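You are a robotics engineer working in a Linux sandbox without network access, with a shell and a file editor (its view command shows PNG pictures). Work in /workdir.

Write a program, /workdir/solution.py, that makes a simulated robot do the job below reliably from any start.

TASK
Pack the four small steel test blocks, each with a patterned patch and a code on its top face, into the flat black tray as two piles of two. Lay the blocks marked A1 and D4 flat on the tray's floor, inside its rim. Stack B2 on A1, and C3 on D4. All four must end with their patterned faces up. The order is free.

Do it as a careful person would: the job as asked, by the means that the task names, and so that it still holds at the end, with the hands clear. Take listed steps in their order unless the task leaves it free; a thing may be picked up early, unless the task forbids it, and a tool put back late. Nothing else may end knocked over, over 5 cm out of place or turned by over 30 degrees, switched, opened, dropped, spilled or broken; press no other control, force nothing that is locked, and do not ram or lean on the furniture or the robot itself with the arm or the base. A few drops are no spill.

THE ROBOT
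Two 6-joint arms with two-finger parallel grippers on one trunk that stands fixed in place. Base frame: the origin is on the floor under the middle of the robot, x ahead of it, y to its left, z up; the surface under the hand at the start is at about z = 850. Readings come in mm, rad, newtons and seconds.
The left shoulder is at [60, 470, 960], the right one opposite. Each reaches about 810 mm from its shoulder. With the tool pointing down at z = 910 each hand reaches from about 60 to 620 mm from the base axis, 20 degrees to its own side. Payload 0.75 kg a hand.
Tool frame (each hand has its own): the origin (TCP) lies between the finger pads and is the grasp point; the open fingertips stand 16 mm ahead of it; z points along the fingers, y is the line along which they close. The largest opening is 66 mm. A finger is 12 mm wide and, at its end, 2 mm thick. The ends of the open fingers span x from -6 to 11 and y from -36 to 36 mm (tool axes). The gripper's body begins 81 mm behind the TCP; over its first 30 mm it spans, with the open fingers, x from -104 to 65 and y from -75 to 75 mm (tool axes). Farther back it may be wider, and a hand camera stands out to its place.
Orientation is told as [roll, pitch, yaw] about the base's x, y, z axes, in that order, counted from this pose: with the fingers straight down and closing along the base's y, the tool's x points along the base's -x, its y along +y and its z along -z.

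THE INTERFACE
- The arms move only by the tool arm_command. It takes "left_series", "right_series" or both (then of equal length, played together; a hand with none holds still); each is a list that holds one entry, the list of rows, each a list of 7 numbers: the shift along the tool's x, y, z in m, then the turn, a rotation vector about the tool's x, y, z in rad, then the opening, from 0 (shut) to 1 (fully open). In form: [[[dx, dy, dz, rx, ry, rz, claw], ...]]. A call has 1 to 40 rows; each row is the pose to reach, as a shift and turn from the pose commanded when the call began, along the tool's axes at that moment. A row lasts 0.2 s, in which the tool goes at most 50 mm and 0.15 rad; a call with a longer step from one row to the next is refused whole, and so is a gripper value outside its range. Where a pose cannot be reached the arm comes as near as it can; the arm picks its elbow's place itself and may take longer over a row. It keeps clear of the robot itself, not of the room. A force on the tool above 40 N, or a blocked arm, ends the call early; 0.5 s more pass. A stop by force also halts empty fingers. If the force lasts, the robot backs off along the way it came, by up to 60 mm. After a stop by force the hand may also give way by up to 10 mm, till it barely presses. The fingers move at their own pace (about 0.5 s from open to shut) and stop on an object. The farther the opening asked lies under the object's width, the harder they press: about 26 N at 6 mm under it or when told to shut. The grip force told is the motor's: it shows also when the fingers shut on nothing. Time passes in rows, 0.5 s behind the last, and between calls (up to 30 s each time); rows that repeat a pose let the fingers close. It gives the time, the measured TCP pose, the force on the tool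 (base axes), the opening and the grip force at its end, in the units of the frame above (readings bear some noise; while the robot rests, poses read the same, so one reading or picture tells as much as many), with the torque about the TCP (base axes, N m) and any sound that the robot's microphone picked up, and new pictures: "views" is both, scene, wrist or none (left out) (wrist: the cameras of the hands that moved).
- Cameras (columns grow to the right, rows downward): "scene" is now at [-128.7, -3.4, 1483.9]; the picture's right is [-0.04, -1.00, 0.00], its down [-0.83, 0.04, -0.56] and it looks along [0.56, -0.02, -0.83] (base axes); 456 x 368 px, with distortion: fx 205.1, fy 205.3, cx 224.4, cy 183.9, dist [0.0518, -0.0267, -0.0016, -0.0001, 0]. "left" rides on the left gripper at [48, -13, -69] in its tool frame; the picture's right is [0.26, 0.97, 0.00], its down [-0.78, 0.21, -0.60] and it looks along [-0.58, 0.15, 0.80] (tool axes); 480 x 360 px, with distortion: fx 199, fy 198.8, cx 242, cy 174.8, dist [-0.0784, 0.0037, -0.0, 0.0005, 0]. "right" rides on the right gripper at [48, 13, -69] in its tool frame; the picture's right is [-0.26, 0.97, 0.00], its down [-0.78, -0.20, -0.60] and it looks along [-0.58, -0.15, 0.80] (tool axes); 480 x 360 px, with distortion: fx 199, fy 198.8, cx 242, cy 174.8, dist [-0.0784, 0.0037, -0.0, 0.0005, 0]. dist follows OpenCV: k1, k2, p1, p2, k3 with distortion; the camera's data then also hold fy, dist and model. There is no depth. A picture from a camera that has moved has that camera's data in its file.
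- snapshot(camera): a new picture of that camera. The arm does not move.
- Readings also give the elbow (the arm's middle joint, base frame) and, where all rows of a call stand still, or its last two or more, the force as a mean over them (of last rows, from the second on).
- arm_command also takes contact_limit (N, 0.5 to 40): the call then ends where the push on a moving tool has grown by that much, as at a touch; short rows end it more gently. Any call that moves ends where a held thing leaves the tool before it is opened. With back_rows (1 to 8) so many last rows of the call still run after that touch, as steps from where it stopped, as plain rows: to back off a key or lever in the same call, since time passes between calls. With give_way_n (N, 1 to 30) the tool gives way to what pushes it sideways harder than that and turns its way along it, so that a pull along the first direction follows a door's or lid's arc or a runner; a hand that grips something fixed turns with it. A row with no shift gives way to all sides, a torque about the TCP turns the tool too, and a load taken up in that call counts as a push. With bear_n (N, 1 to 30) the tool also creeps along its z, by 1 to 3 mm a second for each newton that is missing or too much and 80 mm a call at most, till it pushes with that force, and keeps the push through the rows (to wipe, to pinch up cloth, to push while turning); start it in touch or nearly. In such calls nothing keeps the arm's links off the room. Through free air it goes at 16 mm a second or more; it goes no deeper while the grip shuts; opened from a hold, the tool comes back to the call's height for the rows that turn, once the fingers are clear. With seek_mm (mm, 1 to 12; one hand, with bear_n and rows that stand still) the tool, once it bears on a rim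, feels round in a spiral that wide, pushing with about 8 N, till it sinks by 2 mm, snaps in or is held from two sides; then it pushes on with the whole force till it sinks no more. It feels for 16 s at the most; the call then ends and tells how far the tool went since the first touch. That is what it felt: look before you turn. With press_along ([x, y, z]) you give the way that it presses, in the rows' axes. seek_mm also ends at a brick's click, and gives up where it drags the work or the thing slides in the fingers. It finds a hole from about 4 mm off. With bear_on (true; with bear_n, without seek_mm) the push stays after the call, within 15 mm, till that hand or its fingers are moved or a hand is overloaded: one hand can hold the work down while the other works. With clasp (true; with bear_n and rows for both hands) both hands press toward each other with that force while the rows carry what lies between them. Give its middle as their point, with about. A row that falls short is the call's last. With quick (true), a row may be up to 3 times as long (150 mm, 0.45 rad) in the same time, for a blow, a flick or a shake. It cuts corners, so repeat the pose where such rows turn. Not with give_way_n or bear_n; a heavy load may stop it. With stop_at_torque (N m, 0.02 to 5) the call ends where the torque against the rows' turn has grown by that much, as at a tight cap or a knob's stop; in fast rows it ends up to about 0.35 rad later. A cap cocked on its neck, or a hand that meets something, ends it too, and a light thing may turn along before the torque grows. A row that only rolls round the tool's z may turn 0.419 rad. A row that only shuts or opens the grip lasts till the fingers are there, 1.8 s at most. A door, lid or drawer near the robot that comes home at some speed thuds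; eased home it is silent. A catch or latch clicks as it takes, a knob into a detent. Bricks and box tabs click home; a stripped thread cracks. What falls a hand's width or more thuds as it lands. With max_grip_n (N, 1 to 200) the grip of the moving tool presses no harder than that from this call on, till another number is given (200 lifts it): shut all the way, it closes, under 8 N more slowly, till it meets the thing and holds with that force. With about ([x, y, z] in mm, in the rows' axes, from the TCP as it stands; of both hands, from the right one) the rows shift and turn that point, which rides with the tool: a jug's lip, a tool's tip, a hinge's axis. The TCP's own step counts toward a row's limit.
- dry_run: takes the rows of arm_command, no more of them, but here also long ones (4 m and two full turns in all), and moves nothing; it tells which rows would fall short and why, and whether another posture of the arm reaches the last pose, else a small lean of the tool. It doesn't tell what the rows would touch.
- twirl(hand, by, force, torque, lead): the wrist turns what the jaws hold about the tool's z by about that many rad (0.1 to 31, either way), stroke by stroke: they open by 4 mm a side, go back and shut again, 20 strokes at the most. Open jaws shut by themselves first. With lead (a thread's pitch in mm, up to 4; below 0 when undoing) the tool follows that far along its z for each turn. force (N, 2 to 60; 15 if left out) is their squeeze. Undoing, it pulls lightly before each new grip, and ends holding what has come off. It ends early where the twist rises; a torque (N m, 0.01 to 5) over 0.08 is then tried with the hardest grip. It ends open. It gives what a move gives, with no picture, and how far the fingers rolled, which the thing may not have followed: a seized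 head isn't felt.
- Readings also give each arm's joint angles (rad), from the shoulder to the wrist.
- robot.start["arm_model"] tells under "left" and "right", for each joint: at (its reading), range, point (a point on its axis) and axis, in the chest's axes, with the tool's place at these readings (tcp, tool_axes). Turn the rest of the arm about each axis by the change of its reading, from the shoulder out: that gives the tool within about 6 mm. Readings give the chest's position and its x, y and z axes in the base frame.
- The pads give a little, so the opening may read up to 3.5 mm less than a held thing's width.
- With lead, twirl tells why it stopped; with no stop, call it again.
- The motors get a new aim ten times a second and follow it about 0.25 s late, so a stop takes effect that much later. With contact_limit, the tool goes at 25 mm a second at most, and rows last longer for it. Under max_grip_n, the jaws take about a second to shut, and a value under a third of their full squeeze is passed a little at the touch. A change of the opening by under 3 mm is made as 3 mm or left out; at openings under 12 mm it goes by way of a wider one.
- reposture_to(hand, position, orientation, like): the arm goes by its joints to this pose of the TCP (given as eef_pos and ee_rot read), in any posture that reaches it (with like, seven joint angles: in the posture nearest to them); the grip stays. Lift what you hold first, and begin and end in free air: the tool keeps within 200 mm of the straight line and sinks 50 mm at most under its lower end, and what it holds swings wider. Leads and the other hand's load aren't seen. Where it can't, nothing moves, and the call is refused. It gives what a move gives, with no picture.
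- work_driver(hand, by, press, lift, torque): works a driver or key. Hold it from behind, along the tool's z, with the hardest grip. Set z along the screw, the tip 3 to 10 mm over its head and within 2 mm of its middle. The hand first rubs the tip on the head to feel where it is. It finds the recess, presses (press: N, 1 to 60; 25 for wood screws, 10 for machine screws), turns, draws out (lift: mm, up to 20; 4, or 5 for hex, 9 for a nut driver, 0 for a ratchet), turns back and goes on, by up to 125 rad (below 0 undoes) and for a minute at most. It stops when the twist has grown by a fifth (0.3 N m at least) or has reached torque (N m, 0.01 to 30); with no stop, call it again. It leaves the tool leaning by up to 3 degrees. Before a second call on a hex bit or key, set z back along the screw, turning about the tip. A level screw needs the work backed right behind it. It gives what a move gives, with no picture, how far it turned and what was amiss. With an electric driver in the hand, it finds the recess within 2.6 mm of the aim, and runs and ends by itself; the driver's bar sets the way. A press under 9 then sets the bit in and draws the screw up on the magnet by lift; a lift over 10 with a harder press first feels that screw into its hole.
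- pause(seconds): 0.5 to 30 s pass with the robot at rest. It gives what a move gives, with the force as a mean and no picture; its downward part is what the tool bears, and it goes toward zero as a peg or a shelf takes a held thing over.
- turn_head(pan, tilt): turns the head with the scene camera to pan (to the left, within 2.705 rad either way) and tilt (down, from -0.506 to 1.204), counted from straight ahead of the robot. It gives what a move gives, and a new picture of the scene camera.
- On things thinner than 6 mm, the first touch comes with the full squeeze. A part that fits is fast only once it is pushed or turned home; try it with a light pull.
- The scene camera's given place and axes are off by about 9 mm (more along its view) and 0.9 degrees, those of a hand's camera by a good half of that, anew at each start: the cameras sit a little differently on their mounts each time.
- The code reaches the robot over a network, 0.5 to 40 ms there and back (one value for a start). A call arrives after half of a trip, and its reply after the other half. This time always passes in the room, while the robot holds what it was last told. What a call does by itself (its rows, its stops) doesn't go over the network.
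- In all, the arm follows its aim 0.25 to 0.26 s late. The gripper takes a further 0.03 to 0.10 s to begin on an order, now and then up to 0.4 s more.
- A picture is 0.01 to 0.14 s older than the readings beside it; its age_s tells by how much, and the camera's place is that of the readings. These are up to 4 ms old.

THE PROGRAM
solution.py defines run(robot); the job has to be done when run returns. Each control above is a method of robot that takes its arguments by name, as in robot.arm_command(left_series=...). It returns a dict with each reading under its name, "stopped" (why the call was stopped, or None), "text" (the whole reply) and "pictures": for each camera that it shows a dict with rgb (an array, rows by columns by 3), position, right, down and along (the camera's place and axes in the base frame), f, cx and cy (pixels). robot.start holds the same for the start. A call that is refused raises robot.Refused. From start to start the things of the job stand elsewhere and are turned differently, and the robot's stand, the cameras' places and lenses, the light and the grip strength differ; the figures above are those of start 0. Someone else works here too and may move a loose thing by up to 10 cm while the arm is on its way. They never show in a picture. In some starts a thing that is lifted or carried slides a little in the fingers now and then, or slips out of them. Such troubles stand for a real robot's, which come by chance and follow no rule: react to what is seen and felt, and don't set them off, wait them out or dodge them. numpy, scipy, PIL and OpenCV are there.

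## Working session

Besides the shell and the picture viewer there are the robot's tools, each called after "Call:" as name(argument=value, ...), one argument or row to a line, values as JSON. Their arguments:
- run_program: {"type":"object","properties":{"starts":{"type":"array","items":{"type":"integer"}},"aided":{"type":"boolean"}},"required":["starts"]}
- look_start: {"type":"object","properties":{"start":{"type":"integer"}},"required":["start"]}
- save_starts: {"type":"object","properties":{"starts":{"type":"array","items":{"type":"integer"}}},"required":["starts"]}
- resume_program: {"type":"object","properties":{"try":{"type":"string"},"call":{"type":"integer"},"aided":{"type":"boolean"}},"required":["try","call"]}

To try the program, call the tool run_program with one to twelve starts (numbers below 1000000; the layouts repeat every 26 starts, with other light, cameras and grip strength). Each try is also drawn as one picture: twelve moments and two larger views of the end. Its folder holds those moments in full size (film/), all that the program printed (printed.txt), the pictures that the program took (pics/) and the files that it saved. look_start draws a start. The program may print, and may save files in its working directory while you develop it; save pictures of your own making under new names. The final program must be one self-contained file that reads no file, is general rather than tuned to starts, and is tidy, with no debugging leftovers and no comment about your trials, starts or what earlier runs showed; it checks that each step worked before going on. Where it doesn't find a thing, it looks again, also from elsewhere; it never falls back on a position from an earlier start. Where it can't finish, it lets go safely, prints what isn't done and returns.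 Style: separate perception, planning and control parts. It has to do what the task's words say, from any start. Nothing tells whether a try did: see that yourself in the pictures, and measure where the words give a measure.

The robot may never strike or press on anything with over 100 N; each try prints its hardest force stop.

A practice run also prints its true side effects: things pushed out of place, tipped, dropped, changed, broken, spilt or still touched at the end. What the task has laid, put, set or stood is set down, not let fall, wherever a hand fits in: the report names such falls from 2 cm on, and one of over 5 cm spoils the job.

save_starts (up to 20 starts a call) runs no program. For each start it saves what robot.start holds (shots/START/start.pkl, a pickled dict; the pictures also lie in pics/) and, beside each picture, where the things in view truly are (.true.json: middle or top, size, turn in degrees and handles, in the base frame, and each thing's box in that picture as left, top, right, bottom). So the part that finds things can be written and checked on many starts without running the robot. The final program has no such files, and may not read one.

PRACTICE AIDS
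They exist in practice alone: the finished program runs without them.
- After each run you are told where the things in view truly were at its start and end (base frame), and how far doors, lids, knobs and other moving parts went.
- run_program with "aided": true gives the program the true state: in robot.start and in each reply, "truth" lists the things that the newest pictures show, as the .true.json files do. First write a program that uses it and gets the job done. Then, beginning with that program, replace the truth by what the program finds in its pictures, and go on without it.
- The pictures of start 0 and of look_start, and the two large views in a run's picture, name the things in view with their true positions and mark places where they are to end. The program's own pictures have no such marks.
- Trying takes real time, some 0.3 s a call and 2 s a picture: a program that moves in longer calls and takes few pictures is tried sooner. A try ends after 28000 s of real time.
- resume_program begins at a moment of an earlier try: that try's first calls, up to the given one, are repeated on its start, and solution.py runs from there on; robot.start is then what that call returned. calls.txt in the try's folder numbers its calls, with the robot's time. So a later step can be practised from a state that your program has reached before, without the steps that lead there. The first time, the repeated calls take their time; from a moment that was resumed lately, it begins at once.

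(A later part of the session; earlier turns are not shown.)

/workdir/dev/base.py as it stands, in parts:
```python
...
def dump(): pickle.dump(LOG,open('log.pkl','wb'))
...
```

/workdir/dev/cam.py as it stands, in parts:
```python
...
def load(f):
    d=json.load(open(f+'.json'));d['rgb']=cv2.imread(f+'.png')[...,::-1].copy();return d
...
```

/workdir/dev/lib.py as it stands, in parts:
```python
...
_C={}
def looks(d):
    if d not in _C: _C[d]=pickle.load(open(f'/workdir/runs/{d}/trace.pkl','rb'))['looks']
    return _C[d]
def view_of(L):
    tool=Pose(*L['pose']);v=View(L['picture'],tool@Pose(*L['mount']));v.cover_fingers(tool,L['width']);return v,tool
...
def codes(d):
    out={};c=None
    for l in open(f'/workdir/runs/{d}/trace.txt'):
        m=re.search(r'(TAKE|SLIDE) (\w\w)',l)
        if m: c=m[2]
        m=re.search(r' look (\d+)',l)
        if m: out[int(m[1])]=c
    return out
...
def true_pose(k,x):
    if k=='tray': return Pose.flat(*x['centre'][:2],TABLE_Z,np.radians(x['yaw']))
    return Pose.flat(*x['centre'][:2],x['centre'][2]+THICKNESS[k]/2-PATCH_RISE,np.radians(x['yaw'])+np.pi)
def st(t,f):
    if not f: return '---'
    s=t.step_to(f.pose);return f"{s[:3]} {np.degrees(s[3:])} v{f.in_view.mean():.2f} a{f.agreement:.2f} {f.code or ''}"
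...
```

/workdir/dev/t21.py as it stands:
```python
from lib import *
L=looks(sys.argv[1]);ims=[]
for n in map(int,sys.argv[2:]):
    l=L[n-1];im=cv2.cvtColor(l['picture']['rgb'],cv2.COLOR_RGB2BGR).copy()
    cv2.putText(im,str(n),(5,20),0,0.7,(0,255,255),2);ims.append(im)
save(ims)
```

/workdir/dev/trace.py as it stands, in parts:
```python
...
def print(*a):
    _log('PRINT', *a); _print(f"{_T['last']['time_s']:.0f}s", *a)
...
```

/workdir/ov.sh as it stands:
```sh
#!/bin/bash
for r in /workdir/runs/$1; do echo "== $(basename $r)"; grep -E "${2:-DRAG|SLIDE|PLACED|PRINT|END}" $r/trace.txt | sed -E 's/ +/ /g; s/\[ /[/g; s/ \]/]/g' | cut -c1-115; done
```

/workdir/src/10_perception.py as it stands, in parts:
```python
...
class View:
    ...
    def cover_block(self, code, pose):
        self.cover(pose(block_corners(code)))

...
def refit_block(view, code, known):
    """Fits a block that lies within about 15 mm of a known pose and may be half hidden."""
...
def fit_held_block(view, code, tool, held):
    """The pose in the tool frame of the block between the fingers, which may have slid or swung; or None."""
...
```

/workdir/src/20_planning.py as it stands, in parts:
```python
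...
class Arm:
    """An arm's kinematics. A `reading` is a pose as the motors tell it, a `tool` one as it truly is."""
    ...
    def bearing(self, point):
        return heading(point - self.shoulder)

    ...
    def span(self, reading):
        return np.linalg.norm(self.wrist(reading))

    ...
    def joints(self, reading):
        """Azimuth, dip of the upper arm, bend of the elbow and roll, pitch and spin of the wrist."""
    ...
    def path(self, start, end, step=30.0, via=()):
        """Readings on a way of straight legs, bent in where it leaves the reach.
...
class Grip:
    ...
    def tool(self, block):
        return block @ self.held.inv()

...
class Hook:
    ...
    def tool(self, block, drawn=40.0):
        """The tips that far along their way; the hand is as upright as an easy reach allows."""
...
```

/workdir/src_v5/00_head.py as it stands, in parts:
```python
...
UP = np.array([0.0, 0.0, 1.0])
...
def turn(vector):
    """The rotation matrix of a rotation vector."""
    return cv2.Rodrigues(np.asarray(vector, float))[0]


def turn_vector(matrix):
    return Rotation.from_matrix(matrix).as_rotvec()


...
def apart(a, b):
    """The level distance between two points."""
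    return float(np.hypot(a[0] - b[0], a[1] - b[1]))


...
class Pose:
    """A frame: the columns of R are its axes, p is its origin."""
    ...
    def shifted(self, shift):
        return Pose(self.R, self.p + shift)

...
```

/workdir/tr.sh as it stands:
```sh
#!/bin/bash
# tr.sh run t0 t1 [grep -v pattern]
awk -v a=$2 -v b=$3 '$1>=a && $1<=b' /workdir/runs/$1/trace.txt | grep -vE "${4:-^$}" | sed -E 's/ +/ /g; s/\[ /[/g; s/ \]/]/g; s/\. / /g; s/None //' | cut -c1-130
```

Call:
run_program(
  starts=[47,49,50,51,52,53,54,55,56,57,58,59],
  aided=true,
)

```text
start 47: the program ran to its end; ended at 325 s after 192 calls; force stops 0; side effects: none; picture: runs/030_start47/film.png
truly, at the start (base frame, mm): clad test coupon middle [391.0, 143.0, 857.0], turned -124.0 degrees; nozzle tray top [403.0, -220.0, 853.0], turned 166.0 degrees; clad test coupon middle [427.0, -412.0, 858.0], turned 118.0 degrees; clad test coupon middle [472.0, 35.0, 858.0], turned -96.0 degrees; clad test coupon middle [660.0, -175.0, 857.0], turned 46.0 degrees; nozzle tray middle [403.0, -220.0, 857.0], turned 168.0 degrees; black strap clamp middle [656.0, 60.0, 871.0], turned -86.0 degrees; dusting brush middle [728.0, -32.0, 858.0], turned 0.0 degrees; 22 mm spanner middle [735.0, 148.0, 856.0], turned 0.0 degrees
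truly, at the end (base frame, mm): clad test coupon middle [366.0, -211.0, 861.0], turned -102.0 degrees; nozzle tray top [403.0, -220.0, 853.0], turned 166.0 degrees; clad test coupon middle [420.0, -225.0, 862.0], turned -103.0 degrees; clad test coupon middle [365.0, -214.0, 876.0], turned -101.0 degrees; clad test coupon middle [483.0, -91.0, 857.0], turned 34.0 degrees; safety goggles middle [560.0, 470.0, 887.0], turned -80.0 degrees; nozzle tray middle [403.0, -220.0, 857.0], turned 168.0 degrees; wire brush middle [670.0, 400.0, 870.0], turned -87.0 degrees
truly, parts that move: gauge lifting lever turns from 0 (shut) to 60 (open) degrees: 60 at the start, 60 to 60 on the way, 60 at the end
32s C3 is not where it was seen
265s the goal of C3 does not show
317s Not done: D4, C3 not seen packed (no way found to take the next block).

start 49: the program ran to its end; ended at 251 s after 153 calls; force stops 0; side effects: none; picture: runs/030_start49/film.png
truly, at the start (base frame, mm): clad test coupon middle [403.0, 68.0, 857.0], turned -4.0 degrees; nozzle tray top [498.0, -197.0, 853.0], turned -84.0 degrees; clad test coupon middle [358.0, -265.0, 858.0], turned 142.0 degrees; clad test coupon middle [560.0, 73.0, 858.0], turned 161.0 degrees; clad test coupon middle [658.0, -305.0, 857.0], turned 151.0 degrees; nozzle tray middle [498.0, -197.0, 857.0], turned -82.0 degrees; black strap clamp middle [706.0, 110.0, 871.0], turned -86.0 degrees
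truly, at the end (base frame, mm): clad test coupon middle [496.0, -157.0, 861.0], turned -172.0 degrees; nozzle tray top [498.0, -197.0, 853.0], turned -84.0 degrees; clad test coupon middle [505.0, -237.0, 862.0], turned -172.0 degrees; clad test coupon middle [498.0, -156.0, 876.0], turned 8.0 degrees; clad test coupon middle [505.0, -235.0, 878.0], turned -172.0 degrees; safety goggles middle [610.0, 520.0, 887.0], turned -80.0 degrees; nozzle tray middle [498.0, -197.0, 857.0], turned -82.0 degrees
245s Done: B2 lies on A1 and C3 on D4, in the tray.

start 50: the program ran to its end; ended at 178 s after 115 calls; force stops 0; side effects: none; picture: runs/030_start50/film.png
truly, at the start (base frame, mm): clad test coupon middle [306.0, 57.0, 857.0], turned -119.0 degrees; nozzle tray top [414.0, -116.0, 853.0], turned -107.0 degrees; clad test coupon middle [402.0, -332.0, 858.0], turned -145.0 degrees; clad test coupon middle [662.0, -94.0, 858.0], turned 17.0 degrees; clad test coupon middle [538.0, -239.0, 857.0], turned 13.0 degrees; nozzle tray middle [414.0, -116.0, 857.0], turned -105.0 degrees; black strap clamp middle [656.0, 110.0, 871.0], turned -86.0 degrees; dusting brush middle [728.0, 18.0, 858.0], turned 0.0 degrees
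truly, at the end (base frame, mm): clad test coupon middle [426.0, -76.0, 861.0], turned 164.0 degrees; nozzle tray top [414.0, -116.0, 853.0], turned -107.0 degrees; clad test coupon middle [408.0, -157.0, 862.0], turned 165.0 degrees; clad test coupon middle [424.0, -75.0, 876.0], turned -15.0 degrees; clad test coupon middle [406.0, -157.0, 878.0], turned -15.0 degrees; safety goggles middle [560.0, 520.0, 887.0], turned -80.0 degrees; nozzle tray middle [414.0, -116.0, 857.0], turned -105.0 degrees; wire brush middle [670.0, 450.0, 870.0], turned -87.0 degrees
172s Done: B2 lies on A1 and C3 on D4, in the tray.

start 51: the program ran to its end; ended at 250 s after 143 calls; force stops 0; side effects: none; picture: runs/030_start51/film.png
truly, at the start (base frame, mm): clad test coupon middle [303.0, 102.0, 857.0], turned -47.0 degrees; nozzle tray top [339.0, -118.0, 853.0], turned 10.0 degrees; clad test coupon middle [306.0, -297.0, 858.0], turned -26.0 degrees; clad test coupon middle [537.0, 99.0, 858.0], turned -148.0 degrees; clad test coupon middle [566.0, -111.0, 857.0], turned 74.0 degrees; nozzle tray middle [339.0, -118.0, 857.0], turned 12.0 degrees; black strap clamp middle [656.0, 110.0, 871.0], turned -86.0 degrees; dusting brush middle [728.0, 18.0, 858.0], turned 0.0 degrees; 22 mm spanner middle [735.0, 198.0, 856.0], turned 0.0 degrees
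truly, at the end (base frame, mm): clad test coupon middle [380.0, -111.0, 861.0], turned -78.0 degrees; nozzle tray top [339.0, -118.0, 853.0], turned 10.0 degrees; clad test coupon middle [304.0, -126.0, 862.0], turned 102.0 degrees; clad test coupon middle [379.0, -109.0, 876.0], turned -79.0 degrees; clad test coupon middle [301.0, -123.0, 878.0], turned 102.0 degrees; safety goggles middle [560.0, 520.0, 887.0], turned -80.0 degrees; nozzle tray middle [339.0, -118.0, 857.0], turned 12.0 degrees; wire brush middle [670.0, 450.0, 870.0], turned -87.0 degrees
truly, parts that move: gauge lifting lever turns from 0 (shut) to 60 (open) degrees: 60 at the start, 60 to 60 on the way, 60 at the end; degreaser bottle trigger turns from 0 (shut) to 20 (open) degrees: -0 at the start, -0 to -0 on the way, -0 at the end
245s Done: B2 lies on A1 and C3 on D4, in the tray.

start 52: the program ran to its end; ended at 246 s after 145 calls; force stops 0; side effects: none; picture: runs/030_start52/film.png
truly, at the start (base frame, mm): clad test coupon middle [318.0, 114.0, 857.0], turned -131.0 degrees; nozzle tray top [316.0, -120.0, 853.0], turned -85.0 degrees; clad test coupon middle [457.0, -339.0, 858.0], turned -8.0 degrees; clad test coupon middle [613.0, -93.0, 858.0], turned -16.0 degrees; clad test coupon middle [514.0, -117.0, 857.0], turned -13.0 degrees; nozzle tray middle [316.0, -120.0, 857.0], turned -83.0 degrees; black strap clamp middle [656.0, 110.0, 871.0], turned -86.0 degrees; dusting brush middle [728.0, 18.0, 858.0], turned 0.0 degrees
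truly, at the end (base frame, mm): clad test coupon middle [312.0, -85.0, 861.0], turned -174.0 degrees; nozzle tray top [317.0, -124.0, 853.0], turned -85.0 degrees; clad test coupon middle [320.0, -165.0, 862.0], turned 7.0 degrees; clad test coupon middle [309.0, -85.0, 876.0], turned 7.0 degrees; clad test coupon middle [325.0, -163.0, 878.0], turned 7.0 degrees; safety goggles middle [560.0, 520.0, 887.0], turned -80.0 degrees; nozzle tray middle [317.0, -124.0, 857.0], turned -83.0 degrees; wire brush middle [670.0, 450.0, 870.0], turned -87.0 degrees
89s a block slipped from the right hand
154s a block slipped from the right hand
155s stopped in row 1 (right hand): the held thing left the tool; the commanded pose is now the measured one
204s C3 lies otherwise than planned for
240s Done: B2 lies on A1 and C3 on D4, in the tray.

start 53: the program ran to its end; ended at 198 s after 119 calls; force stops 0; side effects: none; picture: runs/030_start53/film.png
truly, at the start (base frame, mm): clad test coupon middle [396.0, 10.0, 857.0], turned 120.0 degrees; nozzle tray top [372.0, -262.0, 853.0], turned -8.0 degrees; clad test coupon middle [303.0, -429.0, 858.0], turned 51.0 degrees; clad test coupon middle [677.0, -164.0, 858.0], turned 151.0 degrees; clad test coupon middle [612.0, -441.0, 857.0], turned -106.0 degrees; nozzle tray middle [372.0, -262.0, 857.0], turned -6.0 degrees; black strap clamp middle [656.0, 10.0, 871.0], turned -86.0 degrees
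truly, at the end (base frame, mm): clad test coupon middle [336.0, -254.0, 861.0], turned 84.0 degrees; nozzle tray top [372.0, -262.0, 853.0], turned -8.0 degrees; clad test coupon middle [415.0, -268.0, 862.0], turned 84.0 degrees; clad test coupon middle [336.0, -261.0, 876.0], turned -96.0 degrees; clad test coupon middle [414.0, -265.0, 878.0], turned -96.0 degrees; safety goggles middle [560.0, 420.0, 887.0], turned -80.0 degrees; nozzle tray middle [372.0, -262.0, 857.0], turned -6.0 degrees; wire brush middle [670.0, 350.0, 870.0], turned -87.0 degrees
193s Done: B2 lies on A1 and C3 on D4, in the tray.

start 54: the program ran to its end; ended at 241 s after 140 calls; force stops 0; side effects: none; picture: runs/030_start54/film.png
truly, at the start (base frame, mm): clad test coupon middle [389.0, 79.0, 857.0], turned -96.0 degrees; nozzle tray top [419.0, -108.0, 853.0], turned 18.0 degrees; clad test coupon middle [479.0, -289.0, 858.0], turned 115.0 degrees; clad test coupon middle [585.0, -84.0, 858.0], turned -16.0 degrees; clad test coupon middle [687.0, -152.0, 857.0], turned 9.0 degrees; nozzle tray middle [419.0, -108.0, 857.0], turned 20.0 degrees; black strap clamp middle [656.0, 110.0, 871.0], turned -86.0 degrees
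truly, at the end (base frame, mm): clad test coupon middle [458.0, -95.0, 861.0], turned -70.0 degrees; nozzle tray top [419.0, -108.0, 853.0], turned 18.0 degrees; clad test coupon middle [379.0, -122.0, 862.0], turned -69.0 degrees; clad test coupon middle [458.0, -93.0, 876.0], turned 109.0 degrees; clad test coupon middle [379.0, -121.0, 878.0], turned 110.0 degrees; safety goggles middle [560.0, 520.0, 887.0], turned -80.0 degrees; wire brush middle [670.0, 450.0, 870.0], turned -87.0 degrees; nozzle tray middle [419.0, -108.0, 857.0], turned 20.0 degrees
235s Done: B2 lies on A1 and C3 on D4, in the tray.

start 55: the program ran to its end; ended at 202 s after 129 calls; force stops 0; side effects: none; picture: runs/030_start55/film.png
truly, at the start (base frame, mm): clad test coupon middle [298.0, -11.0, 857.0], turned -115.0 degrees; nozzle tray top [329.0, -165.0, 853.0], turned 1.0 degrees; clad test coupon middle [474.0, -197.0, 858.0], turned -49.0 degrees; clad test coupon middle [487.0, -39.0, 858.0], turned 75.0 degrees; clad test coupon middle [565.0, -312.0, 857.0], turned 25.0 degrees; nozzle tray middle [329.0, -165.0, 857.0], turned 3.0 degrees; black strap clamp middle [656.0, 60.0, 871.0], turned -86.0 degrees
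truly, at the end (base frame, mm): clad test coupon middle [293.0, -167.0, 861.0], turned -87.0 degrees; nozzle tray top [332.0, -164.0, 853.0], turned 1.0 degrees; clad test coupon middle [372.0, -163.0, 862.0], turned 94.0 degrees; clad test coupon middle [293.0, -165.0, 876.0], turned 93.0 degrees; clad test coupon middle [371.0, -159.0, 878.0], turned 94.0 degrees; safety goggles middle [560.0, 470.0, 887.0], turned -80.0 degrees; nozzle tray middle [332.0, -164.0, 857.0], turned 3.0 degrees; wire brush middle [670.0, 400.0, 870.0], turned -87.0 degrees
36s a block slipped from the right hand
158s a block slipped from the right hand
196s Done: B2 lies on A1 and C3 on D4, in the tray.

start 56: the program ran to its end; ended at 295 s after 177 calls; force stops 0; side effects: none; picture: runs/030_start56/film.png
truly, at the start (base frame, mm): clad test coupon middle [411.0, 206.0, 857.0], turned -128.0 degrees; nozzle tray top [388.0, -74.0, 853.0], turned -76.0 degrees; clad test coupon middle [328.0, -312.0, 858.0], turned -99.0 degrees; clad test coupon middle [528.0, 13.0, 858.0], turned 106.0 degrees; clad test coupon middle [637.0, -170.0, 857.0], turned 127.0 degrees; nozzle tray middle [388.0, -74.0, 857.0], turned -74.0 degrees
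truly, at the end (base frame, mm): clad test coupon middle [378.0, -36.0, 861.0], turned 16.0 degrees; nozzle tray top [388.0, -74.0, 853.0], turned -76.0 degrees; clad test coupon middle [399.0, -113.0, 862.0], turned -164.0 degrees; clad test coupon middle [381.0, -36.0, 876.0], turned 16.0 degrees; clad test coupon middle [395.0, -114.0, 878.0], turned 16.0 degrees; safety goggles middle [560.0, 520.0, 887.0], turned -80.0 degrees; wire brush middle [670.0, 450.0, 870.0], turned -87.0 degrees
truly, parts that move: gauge lifting lever turns from 0 (shut) to 60 (open) degrees: 60 at the start, 60 to 60 on the way, 60 at the end
289s Done: B2 lies on A1 and C3 on D4, in the tray.

start 57: the program ran to its end; ended at 249 s after 133 calls; force stops 0; side effects: none; picture: runs/030_start57/film.png
truly, at the start (base frame, mm): clad test coupon middle [356.0, 130.0, 857.0], turned -174.0 degrees; nozzle tray top [336.0, -104.0, 853.0], turned 149.0 degrees; clad test coupon middle [350.0, -382.0, 858.0], turned 111.0 degrees; clad test coupon middle [526.0, 40.0, 858.0], turned 12.0 degrees; clad test coupon middle [588.0, -134.0, 857.0], turned 25.0 degrees; nozzle tray middle [336.0, -104.0, 857.0], turned 151.0 degrees
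truly, at the end (base frame, mm): clad test coupon middle [306.0, -84.0, 861.0], turned 61.0 degrees; nozzle tray top [336.0, -104.0, 853.0], turned 149.0 degrees; clad test coupon middle [372.0, -121.0, 862.0], turned -119.0 degrees; clad test coupon middle [307.0, -84.0, 876.0], turned 61.0 degrees; clad test coupon middle [373.0, -122.0, 878.0], turned 60.0 degrees; safety goggles middle [560.0, 470.0, 887.0], turned -80.0 degrees; nozzle tray middle [336.0, -104.0, 857.0], turned 151.0 degrees; wire brush middle [670.0, 400.0, 870.0], turned -87.0 degrees
47s B2 is not where it was seen
244s Done: B2 lies on A1 and C3 on D4, in the tray.

start 58: the program ran to its end; ended at 189 s after 125 calls; force stops 0; side effects: none; picture: runs/030_start58/film.png
truly, at the start (base frame, mm): clad test coupon middle [283.0, 81.0, 857.0], turned -133.0 degrees; nozzle tray top [339.0, -132.0, 853.0], turned 75.0 degrees; clad test coupon middle [464.0, -173.0, 858.0], turned -74.0 degrees; clad test coupon middle [593.0, -91.0, 858.0], turned 23.0 degrees; clad test coupon middle [562.0, -330.0, 857.0], turned -177.0 degrees; nozzle tray middle [339.0, -132.0, 857.0], turned 77.0 degrees; black strap clamp middle [656.0, 110.0, 871.0], turned -86.0 degrees; dusting brush middle [728.0, 18.0, 858.0], turned 0.0 degrees
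truly, at the end (base frame, mm): clad test coupon middle [350.0, -92.0, 861.0], turned 166.0 degrees; nozzle tray top [339.0, -132.0, 853.0], turned 75.0 degrees; clad test coupon middle [333.0, -173.0, 862.0], turned 166.0 degrees; clad test coupon middle [351.0, -93.0, 876.0], turned -15.0 degrees; clad test coupon middle [334.0, -173.0, 878.0], turned 166.0 degrees; safety goggles middle [560.0, 520.0, 887.0], turned -80.0 degrees; nozzle tray middle [339.0, -132.0, 857.0], turned 77.0 degrees; wire brush middle [670.0, 450.0, 870.0], turned -87.0 degrees
182s Done: B2 lies on A1 and C3 on D4, in the tray.

start 59: the program ran to its end; ended at 200 s after 122 calls; force stops 0; side effects: none; picture: runs/030_start59/film.png
truly, at the start (base frame, mm): clad test coupon middle [429.0, 199.0, 857.0], turned -97.0 degrees; nozzle tray top [361.0, -70.0, 853.0], turned -174.0 degrees; clad test coupon middle [416.0, -398.0, 858.0], turned -139.0 degrees; clad test coupon middle [473.0, 86.0, 858.0], turned 68.0 degrees; clad test coupon middle [566.0, -341.0, 857.0], turned -128.0 degrees; nozzle tray middle [361.0, -70.0, 857.0], turned -172.0 degrees; black strap clamp middle [656.0, 110.0, 871.0], turned -86.0 degrees; dusting brush middle [728.0, 18.0, 858.0], turned 0.0 degrees
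truly, at the end (base frame, mm): clad test coupon middle [401.0, -67.0, 861.0], turned -82.0 degrees; nozzle tray top [361.0, -70.0, 853.0], turned -174.0 degrees; clad test coupon middle [322.0, -73.0, 862.0], turned -82.0 degrees; clad test coupon middle [402.0, -66.0, 876.0], turned 99.0 degrees; clad test coupon middle [323.0, -74.0, 878.0], turned -82.0 degrees; safety goggles middle [560.0, 520.0, 887.0], turned -80.0 degrees; wire brush middle [670.0, 450.0, 870.0], turned -87.0 degrees
truly, parts that move: gauge lifting lever turns from 0 (shut) to 60 (open) degrees: 60 at the start, 60 to 60 on the way, 60 at the end
194s Done: B2 lies on A1 and C3 on D4, in the tray.
```

```bash
cd /workdir; ./ov.sh 030_start47 "TAKE|DRAG|SLIDE|PLACED|PRINT|END"; ./tr.sh 030_start47 225 330 "crept|move|level" | cut -c1-125 | head -70
```

```text
== 030_start47
 18.3 TAKE C3 right lean 30 [662.9 -182.6 863.5] y-136.4 t0.0
 32.1 PRINT C3 is not where it was seen
 37.4 TAKE D4 right lean 0 [407.2 -406. 865.5] y-63.7 t0.0
 76.2 PLACED D4 True off [-0.6 4.2 -1.1] y0.2 t1.1 ([438.0, -228.0, 862.0], -101.0, 0)
 76.2 TAKE A1 left lean 10 [394.6 147.9 862.5] y58.5 t0.0
 114.9 PLACED A1 False off [189.3 97.5 -3.] y14.4 t0.0 ([310.0, -9.0, 857.0], -92.0, 0)
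 114.9 TAKE A1 right lean 5 [317.5 -2. 862.5] y89.8 t0.0
 152.4 PLACED A1 True off [1.6 1.8 0.2] y-0.1 t1.7 ([366.0, -211.0, 861.0], -102.0, 0)
 152.4 TAKE B2 left lean 25 [484. 47.3 864.5] y85.9 t0.0
 194.4 PLACED B2 False off [159.7 94. -17.2] y15.0 t0.0 ([310.0, -43.0, 858.0], -91.0, 0)
 194.4 TAKE B2 right lean 5 [318. -36.8 864.5] y90.1 t0.0
 227.9 PLACED B2 True off [-3.4 -4.3 0.2] y0.8 t0.4 ([365.0, -214.0, 876.0], -101.0, 0)
 227.9 TAKE C3 right lean 35 [594. -116. 863.5] y-161.0 t0.0
 265.1 PRINT the goal of C3 does not show
 283.2 PLACED C3 False off None ([483.0, -91.0, 857.0], 34.0, 0)
 317.3 PRINT Not done: D4, C3 not seen packed (no way found to take the next block).
 324.5 END cpu 100 looks 43
 227.9 look 28 r [359 -226.1 998.7] 
 227.9 block D4 [436.9 -234 867.3] y75.7 t0.7 view 1.00 agr 1.00 r ([438.0, -228.0, 862.0], -102.0, 0)
 227.9 block B2 [364.1 -216.1 881.7] y75.8 t0.4 view 1.00 agr 1.00 r ([365.0, -214.0, 876.0], -101.0, 0)
 227.9 tray [400.8 -224.1 849.8] y165.1 t0.1 view 0.96 agr 0.89 ([403.0, -220.0, 857.0], 168.0, 0)
 227.9 PLACED B2 True off [-3.4 -4.3 0.2] y0.8 t0.4 ([365.0, -214.0, 876.0], -101.0, 0)
 227.9 TAKE C3 right lean 35 [594 -116 863.5] y-161.0 t0.0
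 233.6 look 29 r [539.6 -133.5 958.5] 
 233.6 block C3 [596.8 -120.9 856.3] y-161.7 t0.6 view 1.00 agr 1.00 r ([591.0, -110.0, 857.0], 21.0, 0)
 237.2 look 30 r [577.1 -128.2 913.] 
 237.2 block C3 [596.9 -120.7 865.4] y-162.0 t0.2 view 1.00 agr 0.98 r ([591.0, -110.0, 857.0], 21.0, 0)
 241.9 taken [594.9 -122.5 871.5] 39.7 33.4 ([591.0, -111.0, 858.0], 21.0, 0)
 241.9 LINEUP C3 [435.6 -233.8 882.4] y-104.7 t0.0
 248.1 look 31 r [484.5 -247.9 911.8] 
 248.1 held [-0 -0.2 -2.9] [0.4 0.4 -0.6]
 248.1 refit D4 ([438.0, -228.0, 862.0], -102.0, 0)
 252.6 look 32 r [376.4 -221 920.5] 
 252.6 held [-0 0 -0.] [0.2 -0.1 -0.]
 252.6 refit D4 ([438.0, -228.0, 862.0], -102.0, 0)
 252.6 tray [402.3 -215.7 846.1] y164.7 t0.2 view 0.50 agr 0.83 ([403.0, -220.0, 857.0], 168.0, 0)
 256.8 look 33 r [484 -242.9 906.9] 
 256.8 held [0.1 0.1 -0.] [0.1 0.1 -0.1]
 256.8 refit D4 ([438.0, -228.0, 862.0], -102.0, 0)
 260.7 look 34 r [378.6 -210.1 921.4] 
 260.7 held [0 -0 -0.] [-0 -0.8 -0.]
 260.7 refit D4 ([420.0, -225.0, 862.0], -103.0, 0)
 260.7 tray [419.6 -218.2 859.9] y164.4 t0.4 view 0.44 agr 0.71 ([403.0, -220.0, 857.0], 168.0, 0)
 265.1 look 35 r [501.1 -241.5 906.2] 
 265.1 held [0 0.1 -0.] [0.1 0.1 0.2]
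 265.1 refit D4 ([420.0, -225.0, 862.0], -103.0, 0)
 265.1 PRINT the goal of C3 does not show
 270.3 look 36 r [487.4 -106 901.8] 
 270.3 held [0.2 -0.1 0.] [-0.6 0.1 0.2]
 270.3 SET C3 relay [490 -105 863.5] y-150.0 t0.0 tool [488.3 -105.7 870.1]
 278.4 letgo at [489 -103.9 866.4]
 283.2 look 37 r [430.3 -134.9 954.8] 
 283.2 block C3 [491.4 -104.3 856.3] y-149.2 t0.4 view 1.00 agr 1.00 r ([483.0, -91.0, 857.0], 34.0, 0)
 283.2 tray [395.7 -227.1 850.4] y164.5 t0.4 view 0.23 agr 0.82 ([403.0, -220.0, 857.0], 168.0, 0)
 283.2 PLACED C3 False off ([483.0, -91.0, 857.0], 34.0, 0)
 287.6 look 38 r [453.8 -225.5 1014.8] 
 287.6 block D4 [418.6 -226.7 876.4] y74.5 t2.3 view 0.98 agr 1.00 r ([420.0, -225.0, 862.0], -103.0, 0)
 287.6 tray [401.7 -221.2 858.6] y165.6 t0.4 view 0.60 agr 0.93 ([403.0, -220.0, 857.0], 168.0, 0)
 292.2 look 39 r [421.1 -225.3 1018.2] 
 292.2 block D4 [418.9 -227.7 868.] y74.3 t2.4 view 1.00 agr 1.00 r ([420.0, -225.0, 862.0], -103.0, 0)
 292.2 block B2 [364.6 -214.3 880.9] y76.2 t2.0 view 0.73 agr 1.00 r ([365.0, -214.0, 876.0], -101.0, 0)
 292.2 block [501.7 -82.8 835.9] y30.3 t9.1 view 0.56 agr 0.81 
 292.2 tray [401.7 -222.1 849.5] y165.5 t0.4 view 0.71 agr 0.94 ([403.0, -220.0, 857.0], 168.0, 0)
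 298.8 look 40 r [491 -90.5 934.1] 
 298.8 block C3 [485.4 -95.7 860.2] y-148.2 t1.5 view 1.00 agr 1.00 r ([483.0, -91.0, 857.0], 34.0, 0)
 298.8 block [633.8 43.2 877.3] y176.6 t6.9 view 1.00 agr 0.79 
 304.6 look 41 r [419.2 -228.7 1020.3] 
 304.6 block D4 [417.3 -229.3 871.1] y74.3 t2.2 view 1.00 agr 1.00 r ([420.0, -225.0, 862.0], -103.0, 0)
 304.6 block B2 [363.1 -215.7 885.2] y76.1 t1.9 view 0.75 agr 1.00 r ([365.0, -214.0, 876.0], -101.0, 0)
 304.6 block [514 -72.2 812.2] y-152.8 t26.1 view 0.73 agr 0.91 
 304.6 tray [399.9 -223.9 853.] y165.4 t1.1 view 0.73 agr 0.94 ([403.0, -220.0, 857.0], 168.0, 0)
 311.4 look 42 r [501.7 -84.5 929.3] 
 311.4 block [485.3 -95.9 860.2] y-148.1 t1.3 view 0.83 agr 1.00 
 317.3 look 43 r [349.8 -227.4 1018.7] 
 317.3 block D4 [420.1 -231.4 866.9] y74.5 t0.9 view 1.00 agr 1.00 r ([420.0, -225.0, 862.0], -103.0, 0)
 317.3 block B2 [365.4 -217.8 879.9] y76.1 t2.6 view 1.00 agr 1.00 r ([365.0, -214.0, 876.0], -101.0, 0)
 317.3 block C3 [491.4 -99.1 859.9] y-148.2 t1.5 view 1.00 agr 1.00 r ([483.0, -91.0, 857.0], 34.0, 0)
 317.3 tray [405.3 -226.5 848.] y165.5 t1.7 view 0.81 agr 0.97 ([403.0, -220.0, 857.0], 168.0, 0)
 317.3 PRINT Not done: D4, C3 not seen packed (no way found to take the next block).
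 324.5 END cpu 100 looks 43
```

```bash
cd /workdir; ./tr.sh 030_start47 241 266 "crept|level" | cut -c1-125 | grep move; cd dev; python3 t21.py 030_start47 31 32 33 34 35 38
```

```text
 243.8 move r L [594.9 -122.5 904.4] err [0.6 -0 0.3] [-0.1 0.2 -0.2] span 542 F 11 Fz -11
 247.3 move r L [482.2 -249.1 909.] err [2.9 1.5 2.9] [-0.2 -0.9 0.2] span 428 F 19 Fz -6
 251.8 move r L [377.1 -219.9 920.5] err [0.1 -1.3 -0.3] [0 0.1 0.1] span 344 F 16 Fz -6
 256.0 move r L [483.5 -239.8 906.5] err [-0.2 -2.9 0.3] [-0.1 -0.2 -0.2] span 427 F 16 Fz -2
 260.0 move r L [378.4 -211.2 920.5] err [0.7 0.6 1.1] [0.2 0 -0.3] span 349 F 16 Fz -8
 262.8 move r L [378.6 -210 920.5] err [0.9 0.9 1.] [0.1 -0.3 0.3] span 354 F 12 Fz -12
 264.3 move r L [500.4 -242.5 906.6] err [-0.1 1.1 -0.4] [-0.1 0.2 -0.2] span 446 F 16 Fz -2
```

View /workdir/view/a.png

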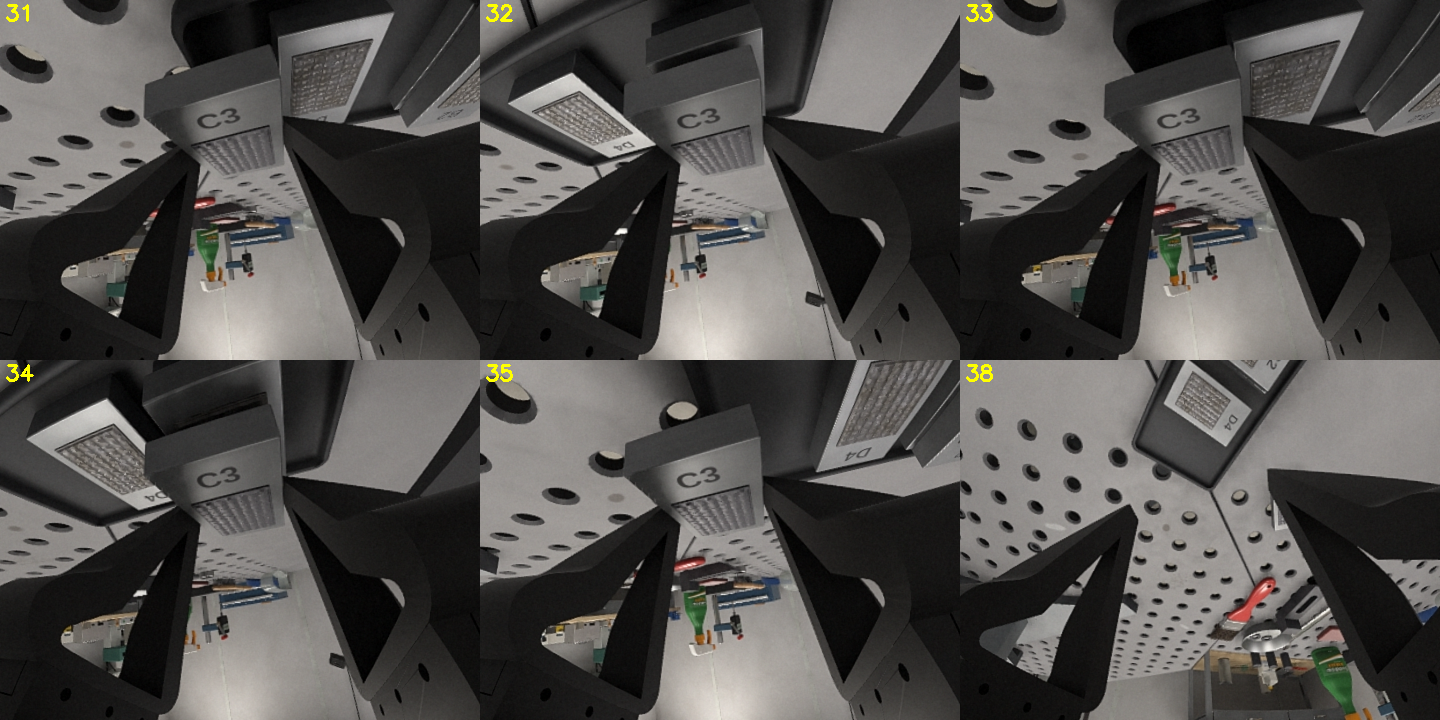

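```bash
cd /workdir; ./tr.sh 030_start47 227 243 "crept|move|block" | cut -c1-125; cd dev; cat > t50.py <<'E'
from lib import *
L=looks('030_start47')
for n in(31,32,33,34,35):
    l=L[n-1];v,tool=view_of(l);h=fit_held_block(v,'C3',tool,Pose(*l['held']));B=tool@h;v.cover_block('C3',B)
    known=Pose(*l['base']);x=l['truth']['C3']
    print(n,'held',B.p,'true C3',true_pose('C3',x).p,x['tilt'],'known',known.p,'true D4',true_pose('D4',l['truth']['D4']).p)
    for dz in(0,8,16):
        f=refit_block(v,'D4',known.shifted(UP*dz));print('   dz',dz,st(known,f))
E
python3 t50.py
```

```text
 227.9 look 28 r [359 -226.1 998.7] 
 227.9 tray [400.8 -224.1 849.8] y165.1 t0.1 view 0.96 agr 0.89 ([403.0, -220.0, 857.0], 168.0, 0)
 227.9 level by [0 -0.1] 0.1 now [-3.5 -1.4 0.] 1.5
 227.9 PLACED B2 True off [-3.4 -4.3 0.2] y0.8 t0.4 ([365.0, -214.0, 876.0], -101.0, 0)
 227.9 TAKE C3 right lean 35 [594 -116 863.5] y-161.0 t0.0
 233.6 look 29 r [539.6 -133.5 958.5] 
 233.6 level by [-0.5 0.2] 7.5 now [-3.9 -1 0.] 9.0
 237.2 look 30 r [577.1 -128.2 913.] 
 237.2 level by [-0.1 -0.2] -1.9 now [-4.1 -1.1 0.] 7.1
 241.9 taken [594.9 -122.5 871.5] 39.7 33.4 ([591.0, -111.0, 858.0], 21.0, 0)
 241.9 LINEUP C3 [435.6 -233.8 882.4] y-104.7 t0.0
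31 held [ 485.3 -245.9  905.3] true C3 [ 479. -244.  894.] 1 known [ 435.6 -233.8  867.4] true D4 [ 438. -228.  869.]
   dz 0 ---
   dz 8 [ 9.1  6.  13.5] [-0.   1.1 -0.2] v0.69 a0.97 
   dz 16 [ 9.1  6.  13.5] [-0.   1.1 -0.2] v0.69 a1.00 
32 held [ 377.1 -218.9  914.1] true C3 [ 370. -218.  904.] 1 known [ 435.6 -233.8  867.4] true D4 [ 438. -228.  869.]
   dz 0 ---
   dz 8 [ 9.2  0.1 12.1] [-0.1  0.6 -0.5] v0.85 a0.98 D4
   dz 16 [ 9.2  0.1 12.1] [-0.1  0.6 -0.5] v0.85 a0.98 D4
33 held [ 484.7 -240.9  900.4] true C3 [ 478. -239.  885.] 1 known [ 436.8 -225.5  867.4] true D4 [ 438. -228.  869.]
   dz 0 ---
   dz 8 [ 7.9 -2.3 17.3] [-0.1  1.3  0.3] v0.58 a1.00 
   dz 16 [ 7.8 -2.3 17.3] [-0.2  1.2  0.3] v0.58 a1.00 
34 held [ 379.3 -208.   914.9] true C3 [ 372. -207.  901.] 1 known [ 436.8 -225.5  867.4] true D4 [ 420. -225.  869.]
   dz 0 ---
   dz 8 [-10.7  -3.9  16.1] [ 0.1  1.1 -1.5] v0.67 a1.00 
   dz 16 [-10.7  -3.9  16. ] [ 0.1  1.1 -1.5] v0.67 a1.00 
35 held [ 501.6 -239.6  899.7] true C3 [ 495. -238.  894.] 1 known [ 453.6 -228.3  867.4] true D4 [ 420. -225.  869.]
   dz 0 ---
   dz 8 ---
   dz 16 ---
```

```bash
cd /workdir/dev; cat > t51.py <<'E'
"""believed minus true height of the held block at the first look after a take"""
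from lib import *
import os,lib
rows=[]
for d in sorted(os.listdir('/workdir/runs')):
    if int(d[:3])<14 or 20<=int(d[:3])<=26 or not os.path.exists(f'/workdir/runs/{d}/trace.pkl'): continue
    C=codes(d);L=looks(d)
    for i,l in enumerate(L):
        c=C.get(l['n'])
        if 'held' not in l or 'held' in L[i-1] or c not in l['truth'] or 'tray' not in l['truth']: continue
        tool=Pose(*l['pose']);rd=Pose(*l['reading']);B=tool@Pose(*l['held']);T=true_pose(c,l['truth'][c])
        if apart(B.p,T.p)>30: continue
        a=Arm(l['side']);p=L[i-1];rp=Pose(*p['reading'])
        tr=np.array(l['truth']['tray']['centre'])
        prev=[q['level'][1] for q in L[:i-1] if q['side']==l['side'] and 'level' in q and apart(q['pose'][1],tr)<130]
        prevh=[q['level'][1] for q in L[:i-1] if q['side']==l['side'] and 'level' in q and 'held' in q]
        rows.append(dict(run=d,n=l['n'],e=B.p[2]-T.p[2],he=tool.p[2]-rd.p[2],lean=np.degrees(tool.tilt),s1=a.span(rd),s0=a.span(rp),r1=apart(rd.p,a.shoulder),r0=apart(rp.p,a.shoulder),j1=a.joints(rd),j0=a.joints(rp),prev=prev[-1] if prev else np.nan,prevh=prevh[-1] if prevh else np.nan,te=p.get('level',[np.eye(3)])[0],R1=rd.R,R0=rp.R,p1=rd.p,p0=rp.p,side=l['side'],code=c))
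    lib._C.clear()
pickle.dump(rows,open('/tmp/heights.pkl','wb'))
e=np.array([r['e'] for r in rows]);print(len(e),'mean',e.mean(),'sd',e.std(),np.percentile(e,[0,1,5,25,50,75,95,99,100]))
for r in sorted(rows,key=lambda r:-r['e'])[:14]+sorted(rows,key=lambda r:r['e'])[:6]: print(r['run'],r['n'],r['code'],r['side'][0],*(f"{k} {r[k]:.0f}" for k in('e','he','prev','prevh','lean','s0','s1','r0','r1')),'tilt',np.degrees(turn_vector(r['te']))[:2],'spin',np.array([r['j0'][5],r['j1'][5]]))
E
python3 t51.py
```

```text
278 mean -0.03032863378285238 sd 3.251964587319515 [-10.1  -7.   -4.4  -1.8  -0.7   1.1   7.   10.5  10.7]
030_start58 21 B2 r e 11 he 2 prev 1 prevh 1 lean 40 s0 520 s1 508 r0 636 r1 533 tilt [3.8 1. ] spin [0.6 1.8]
019_start24 22 B2 r e 11 he 4 prev 5 prevh 4 lean 15 s0 519 s1 497 r0 549 r1 503 tilt [ 1.9 -0.5] spin [0.3 1.2]
017_start4 29 B2 l e 11 he 4 prev nan prevh nan lean 44 s0 524 s1 511 r0 632 r1 476 tilt [ 0.5 -0.4] spin [1.1 2.1]
017_start4 13 D4 r e 10 he 3 prev 3 prevh nan lean 0 s0 340 s1 506 r0 316 r1 490 tilt [1.6 1. ] spin [-0.8  0.5]
018_start16 9 D4 r e 10 he 2 prev -1 prevh nan lean 0 s0 433 s1 452 r0 421 r1 437 tilt [-0.7  2.6] spin [ 0.3 -1.4]
030_start47 31 C3 r e 9 he 7 prev 2 prevh 1 lean 35 s0 526 s1 427 r0 620 r1 479 tilt [-4.1 -1.1] spin [ 0.4 -1.5]
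028_start46 30 C3 r e 9 he 3 prev 2 prevh 2 lean 5 s0 568 s1 469 r0 559 r1 450 tilt [0.2 0.1] spin [ 1.3 -1.4]
017_start4 25 C3 r e 9 he 3 prev 2 prevh 5 lean 1 s0 521 s1 503 r0 508 r1 486 tilt [2.2 1. ] spin [-1.5  0.5]
029_start31 18 B2 r e 8 he 6 prev 0 prevh -1 lean 40 s0 531 s1 426 r0 612 r1 470 tilt [-0.9 -0.6] spin [ 1.2 -1.8]
016_start21 15 D4 r e 8 he 1 prev 1 prevh nan lean 0 s0 396 s1 466 r0 370 r1 445 tilt [-2.6  0.3] spin [ 1.2 -0.8]
028_start32 21 B2 r e 8 he 1 prev 2 prevh 1 lean 40 s0 523 s1 504 r0 638 r1 530 tilt [3.5 0.9] spin [0.6 1.8]
030_start51 28 B2 l e 8 he 6 prev nan prevh nan lean 45 s0 549 s1 517 r0 512 r1 636 tilt [-0.8 -1.9] spin [1.9 0.6]
016_start12 26 A1 r e 7 he 3 prev -0 prevh 1 lean 35 s0 515 s1 544 r0 615 r1 524 tilt [-3.7 -0.5] spin [-0.3 -1.9]
029_start45 19 A1 r e 7 he 3 prev 1 prevh 3 lean 30 s0 555 s1 492 r0 609 r1 473 tilt [-0.  -0.7] spin [ 1.  -1.9]
029_start34 19 A1 r e -10 he -2 prev 1 prevh 0 lean 30 s0 547 s1 421 r0 612 r1 437 tilt [-3.4  0.4] spin [-1.   1.6]
016_start8 18 A1 r e -10 he -2 prev -0 prevh -0 lean 30 s0 548 s1 425 r0 612 r1 438 tilt [-3.1  0.5] spin [-1.   1.7]
018_start10 33 B2 r e -9 he 1 prev 8 prevh 4 lean 44 s0 511 s1 550 r0 634 r1 527 tilt [3.5 2.7] spin [-1.1 -2. ]
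028_start46 26 A1 l e -6 he 1 prev nan prevh nan lean 29 s0 441 s1 527 r0 437 r1 607 tilt [ 1.8 -0.8] spin [1.8 0. ]
029_start36 27 B2 r e -5 he 1 prev 5 prevh 4 lean 44 s0 512 s1 547 r0 634 r1 525 tilt [3.4 2.6] spin [-1. -2.]
029_start42 22 B2 r e -5 he 0 prev 2 prevh 2 lean 34 s0 520 s1 571 r0 627 r1 567 tilt [-1.8  1.6] spin [-0.  -1.8]
```

```bash
cd /workdir/dev; cat > t52.py <<'E'
"""pose error of the held block (refitted) against the tilt error; collects"""
from lib import *
import os,lib
from multiprocessing import Pool
def col(d):
    C=codes(d);L=looks(d);rows=[]
    for i,l in enumerate(L):
        c=C.get(l['n'])
        if 'held' not in l or c not in l['truth']: continue
        v,tool=view_of(l);h=fit_held_block(v,c,tool,Pose(*l['held']))
        if h is None: continue
        rd=Pose(*l['reading']);T=true_pose(c,l['truth'][c]);p=L[i-1]
        if apart((tool@h).p,T.p)>35: continue
        rows.append(dict(run=d,n=l['n'],side=l['side'],code=c,tool=l['pose'],rd=l['reading'],h=(h.R,h.p),T=T.p,first='held' not in p,rd0=p['reading'],level=l.get('level'),level0=p.get('level'),tilt=l['truth'][c]['tilt']))
    lib._C.clear();return rows
if __name__=='__main__':
    cv2.setNumThreads(1)
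    ds=[d for d in sorted(os.listdir('/workdir/runs')) if int(d[:3])>=14 and not 20<=int(d[:3])<=26 and os.path.exists(f'/workdir/runs/{d}/trace.pkl')]
    with Pool(2) as P: R=sum(P.map(col,ds,1),[])
    pickle.dump(R,open('/tmp/h2.pkl','wb'));print(len(R))
E
OMP_NUM_THREADS=1 python3 t52.py; cat > t53.py <<'E'
from lib import *
R=pickle.load(open('/tmp/h2.pkl','rb'))
def fit(name,X,y):
    X=np.array(X);y=np.array(y);c=np.linalg.lstsq(X,y,rcond=None)[0];r=y-X@c
    print(name,len(y),'sd',y.std().round(2).item(),'->',r.std().round(2).item(),'coef',np.round(c,2).tolist(),'res pct',np.percentile(r,[0,1,99,100]));return r
X=[];Y=[];Z=[];ZX=[];S=[]
for r in R:
    a=Arm(r['side']);tool=Pose(*r['tool']);rd=Pose(*r['rd']);B=tool@Pose(*r['h']);F=turn(UP*a.bearing(rd.p))
    e=F.T@(r['T']-B.p)
    if r['level']:
        w=turn_vector(r['level'][0]);v=F.T@rd.R[:,2]*200
        X.append([np.cross([w[0],0,0],v),np.cross([0,w[1],0],v)]);Y.append(e)
    if r['first'] and r['level0']:
        w=turn_vector(r['level0'][0]);r0=Pose(*r['rd0']);F0=turn(UP*a.bearing(r0.p))
        dv=(F.T@rd.R[:,2]-F0.T@r0.R[:,2])*200;dr=apart(rd.p,a.shoulder)-apart(r0.p,a.shoulder)
        ZX.append([1,w[0]*dv[1],-w[1]*dv[0],-w[1]*dr,dr/100,r['level0'][1],r['level0'][1]*dr/100]);Z.append(e[2]);S.append(r)
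X=np.array(X);Y=np.array(Y)
for k in(0,1): fit('xy'[k],np.c_[np.ones(len(X)),X[:,0,k],X[:,1,k]],Y[:,k])
ZX=np.array(ZX)
fit('z',ZX[:,:3],Z);fit('z',ZX[:,:5],Z);res=fit('z',ZX,Z)
for i in np.argsort(-np.abs(res))[:6]: print(S[i]['run'],S[i]['n'],round(Z[i],1),round(res[i],1))
E
python3 t53.py
```

```text
311
x 265 sd 2.72 -> 2.14 coef [-0.6, 0.0, 0.3] res pct [-9.4 -5.9  5.3  8.2]
y 265 sd 3.63 -> 3.51 coef [-0.56, -0.12, 0.0] res pct [-10.7  -8.8   8.5  11.3]
z 277 sd 2.28 -> 1.35 coef [-1.0, 1.01, 0.54] res pct [-6.3 -3.9  3.   6.1]
z 277 sd 2.28 -> 1.33 coef [-0.95, 1.01, 0.43, 0.08, 0.12] res pct [-6.3 -4.   2.9  6.4]
z 277 sd 2.28 -> 1.28 coef [-0.61, 0.93, 0.37, 0.06, 0.04, -0.16, 0.06] res pct [-5.9 -4.6  2.7  5.9]
017_start25 22 -6.1 -5.9
029_start42 22 3.0 5.9
030_start51 28 -6.3 -5.9
029_start31 18 -10.0 -4.8
028_start44 27 -0.9 -4.5
018_start16 21 2.5 4.2
```

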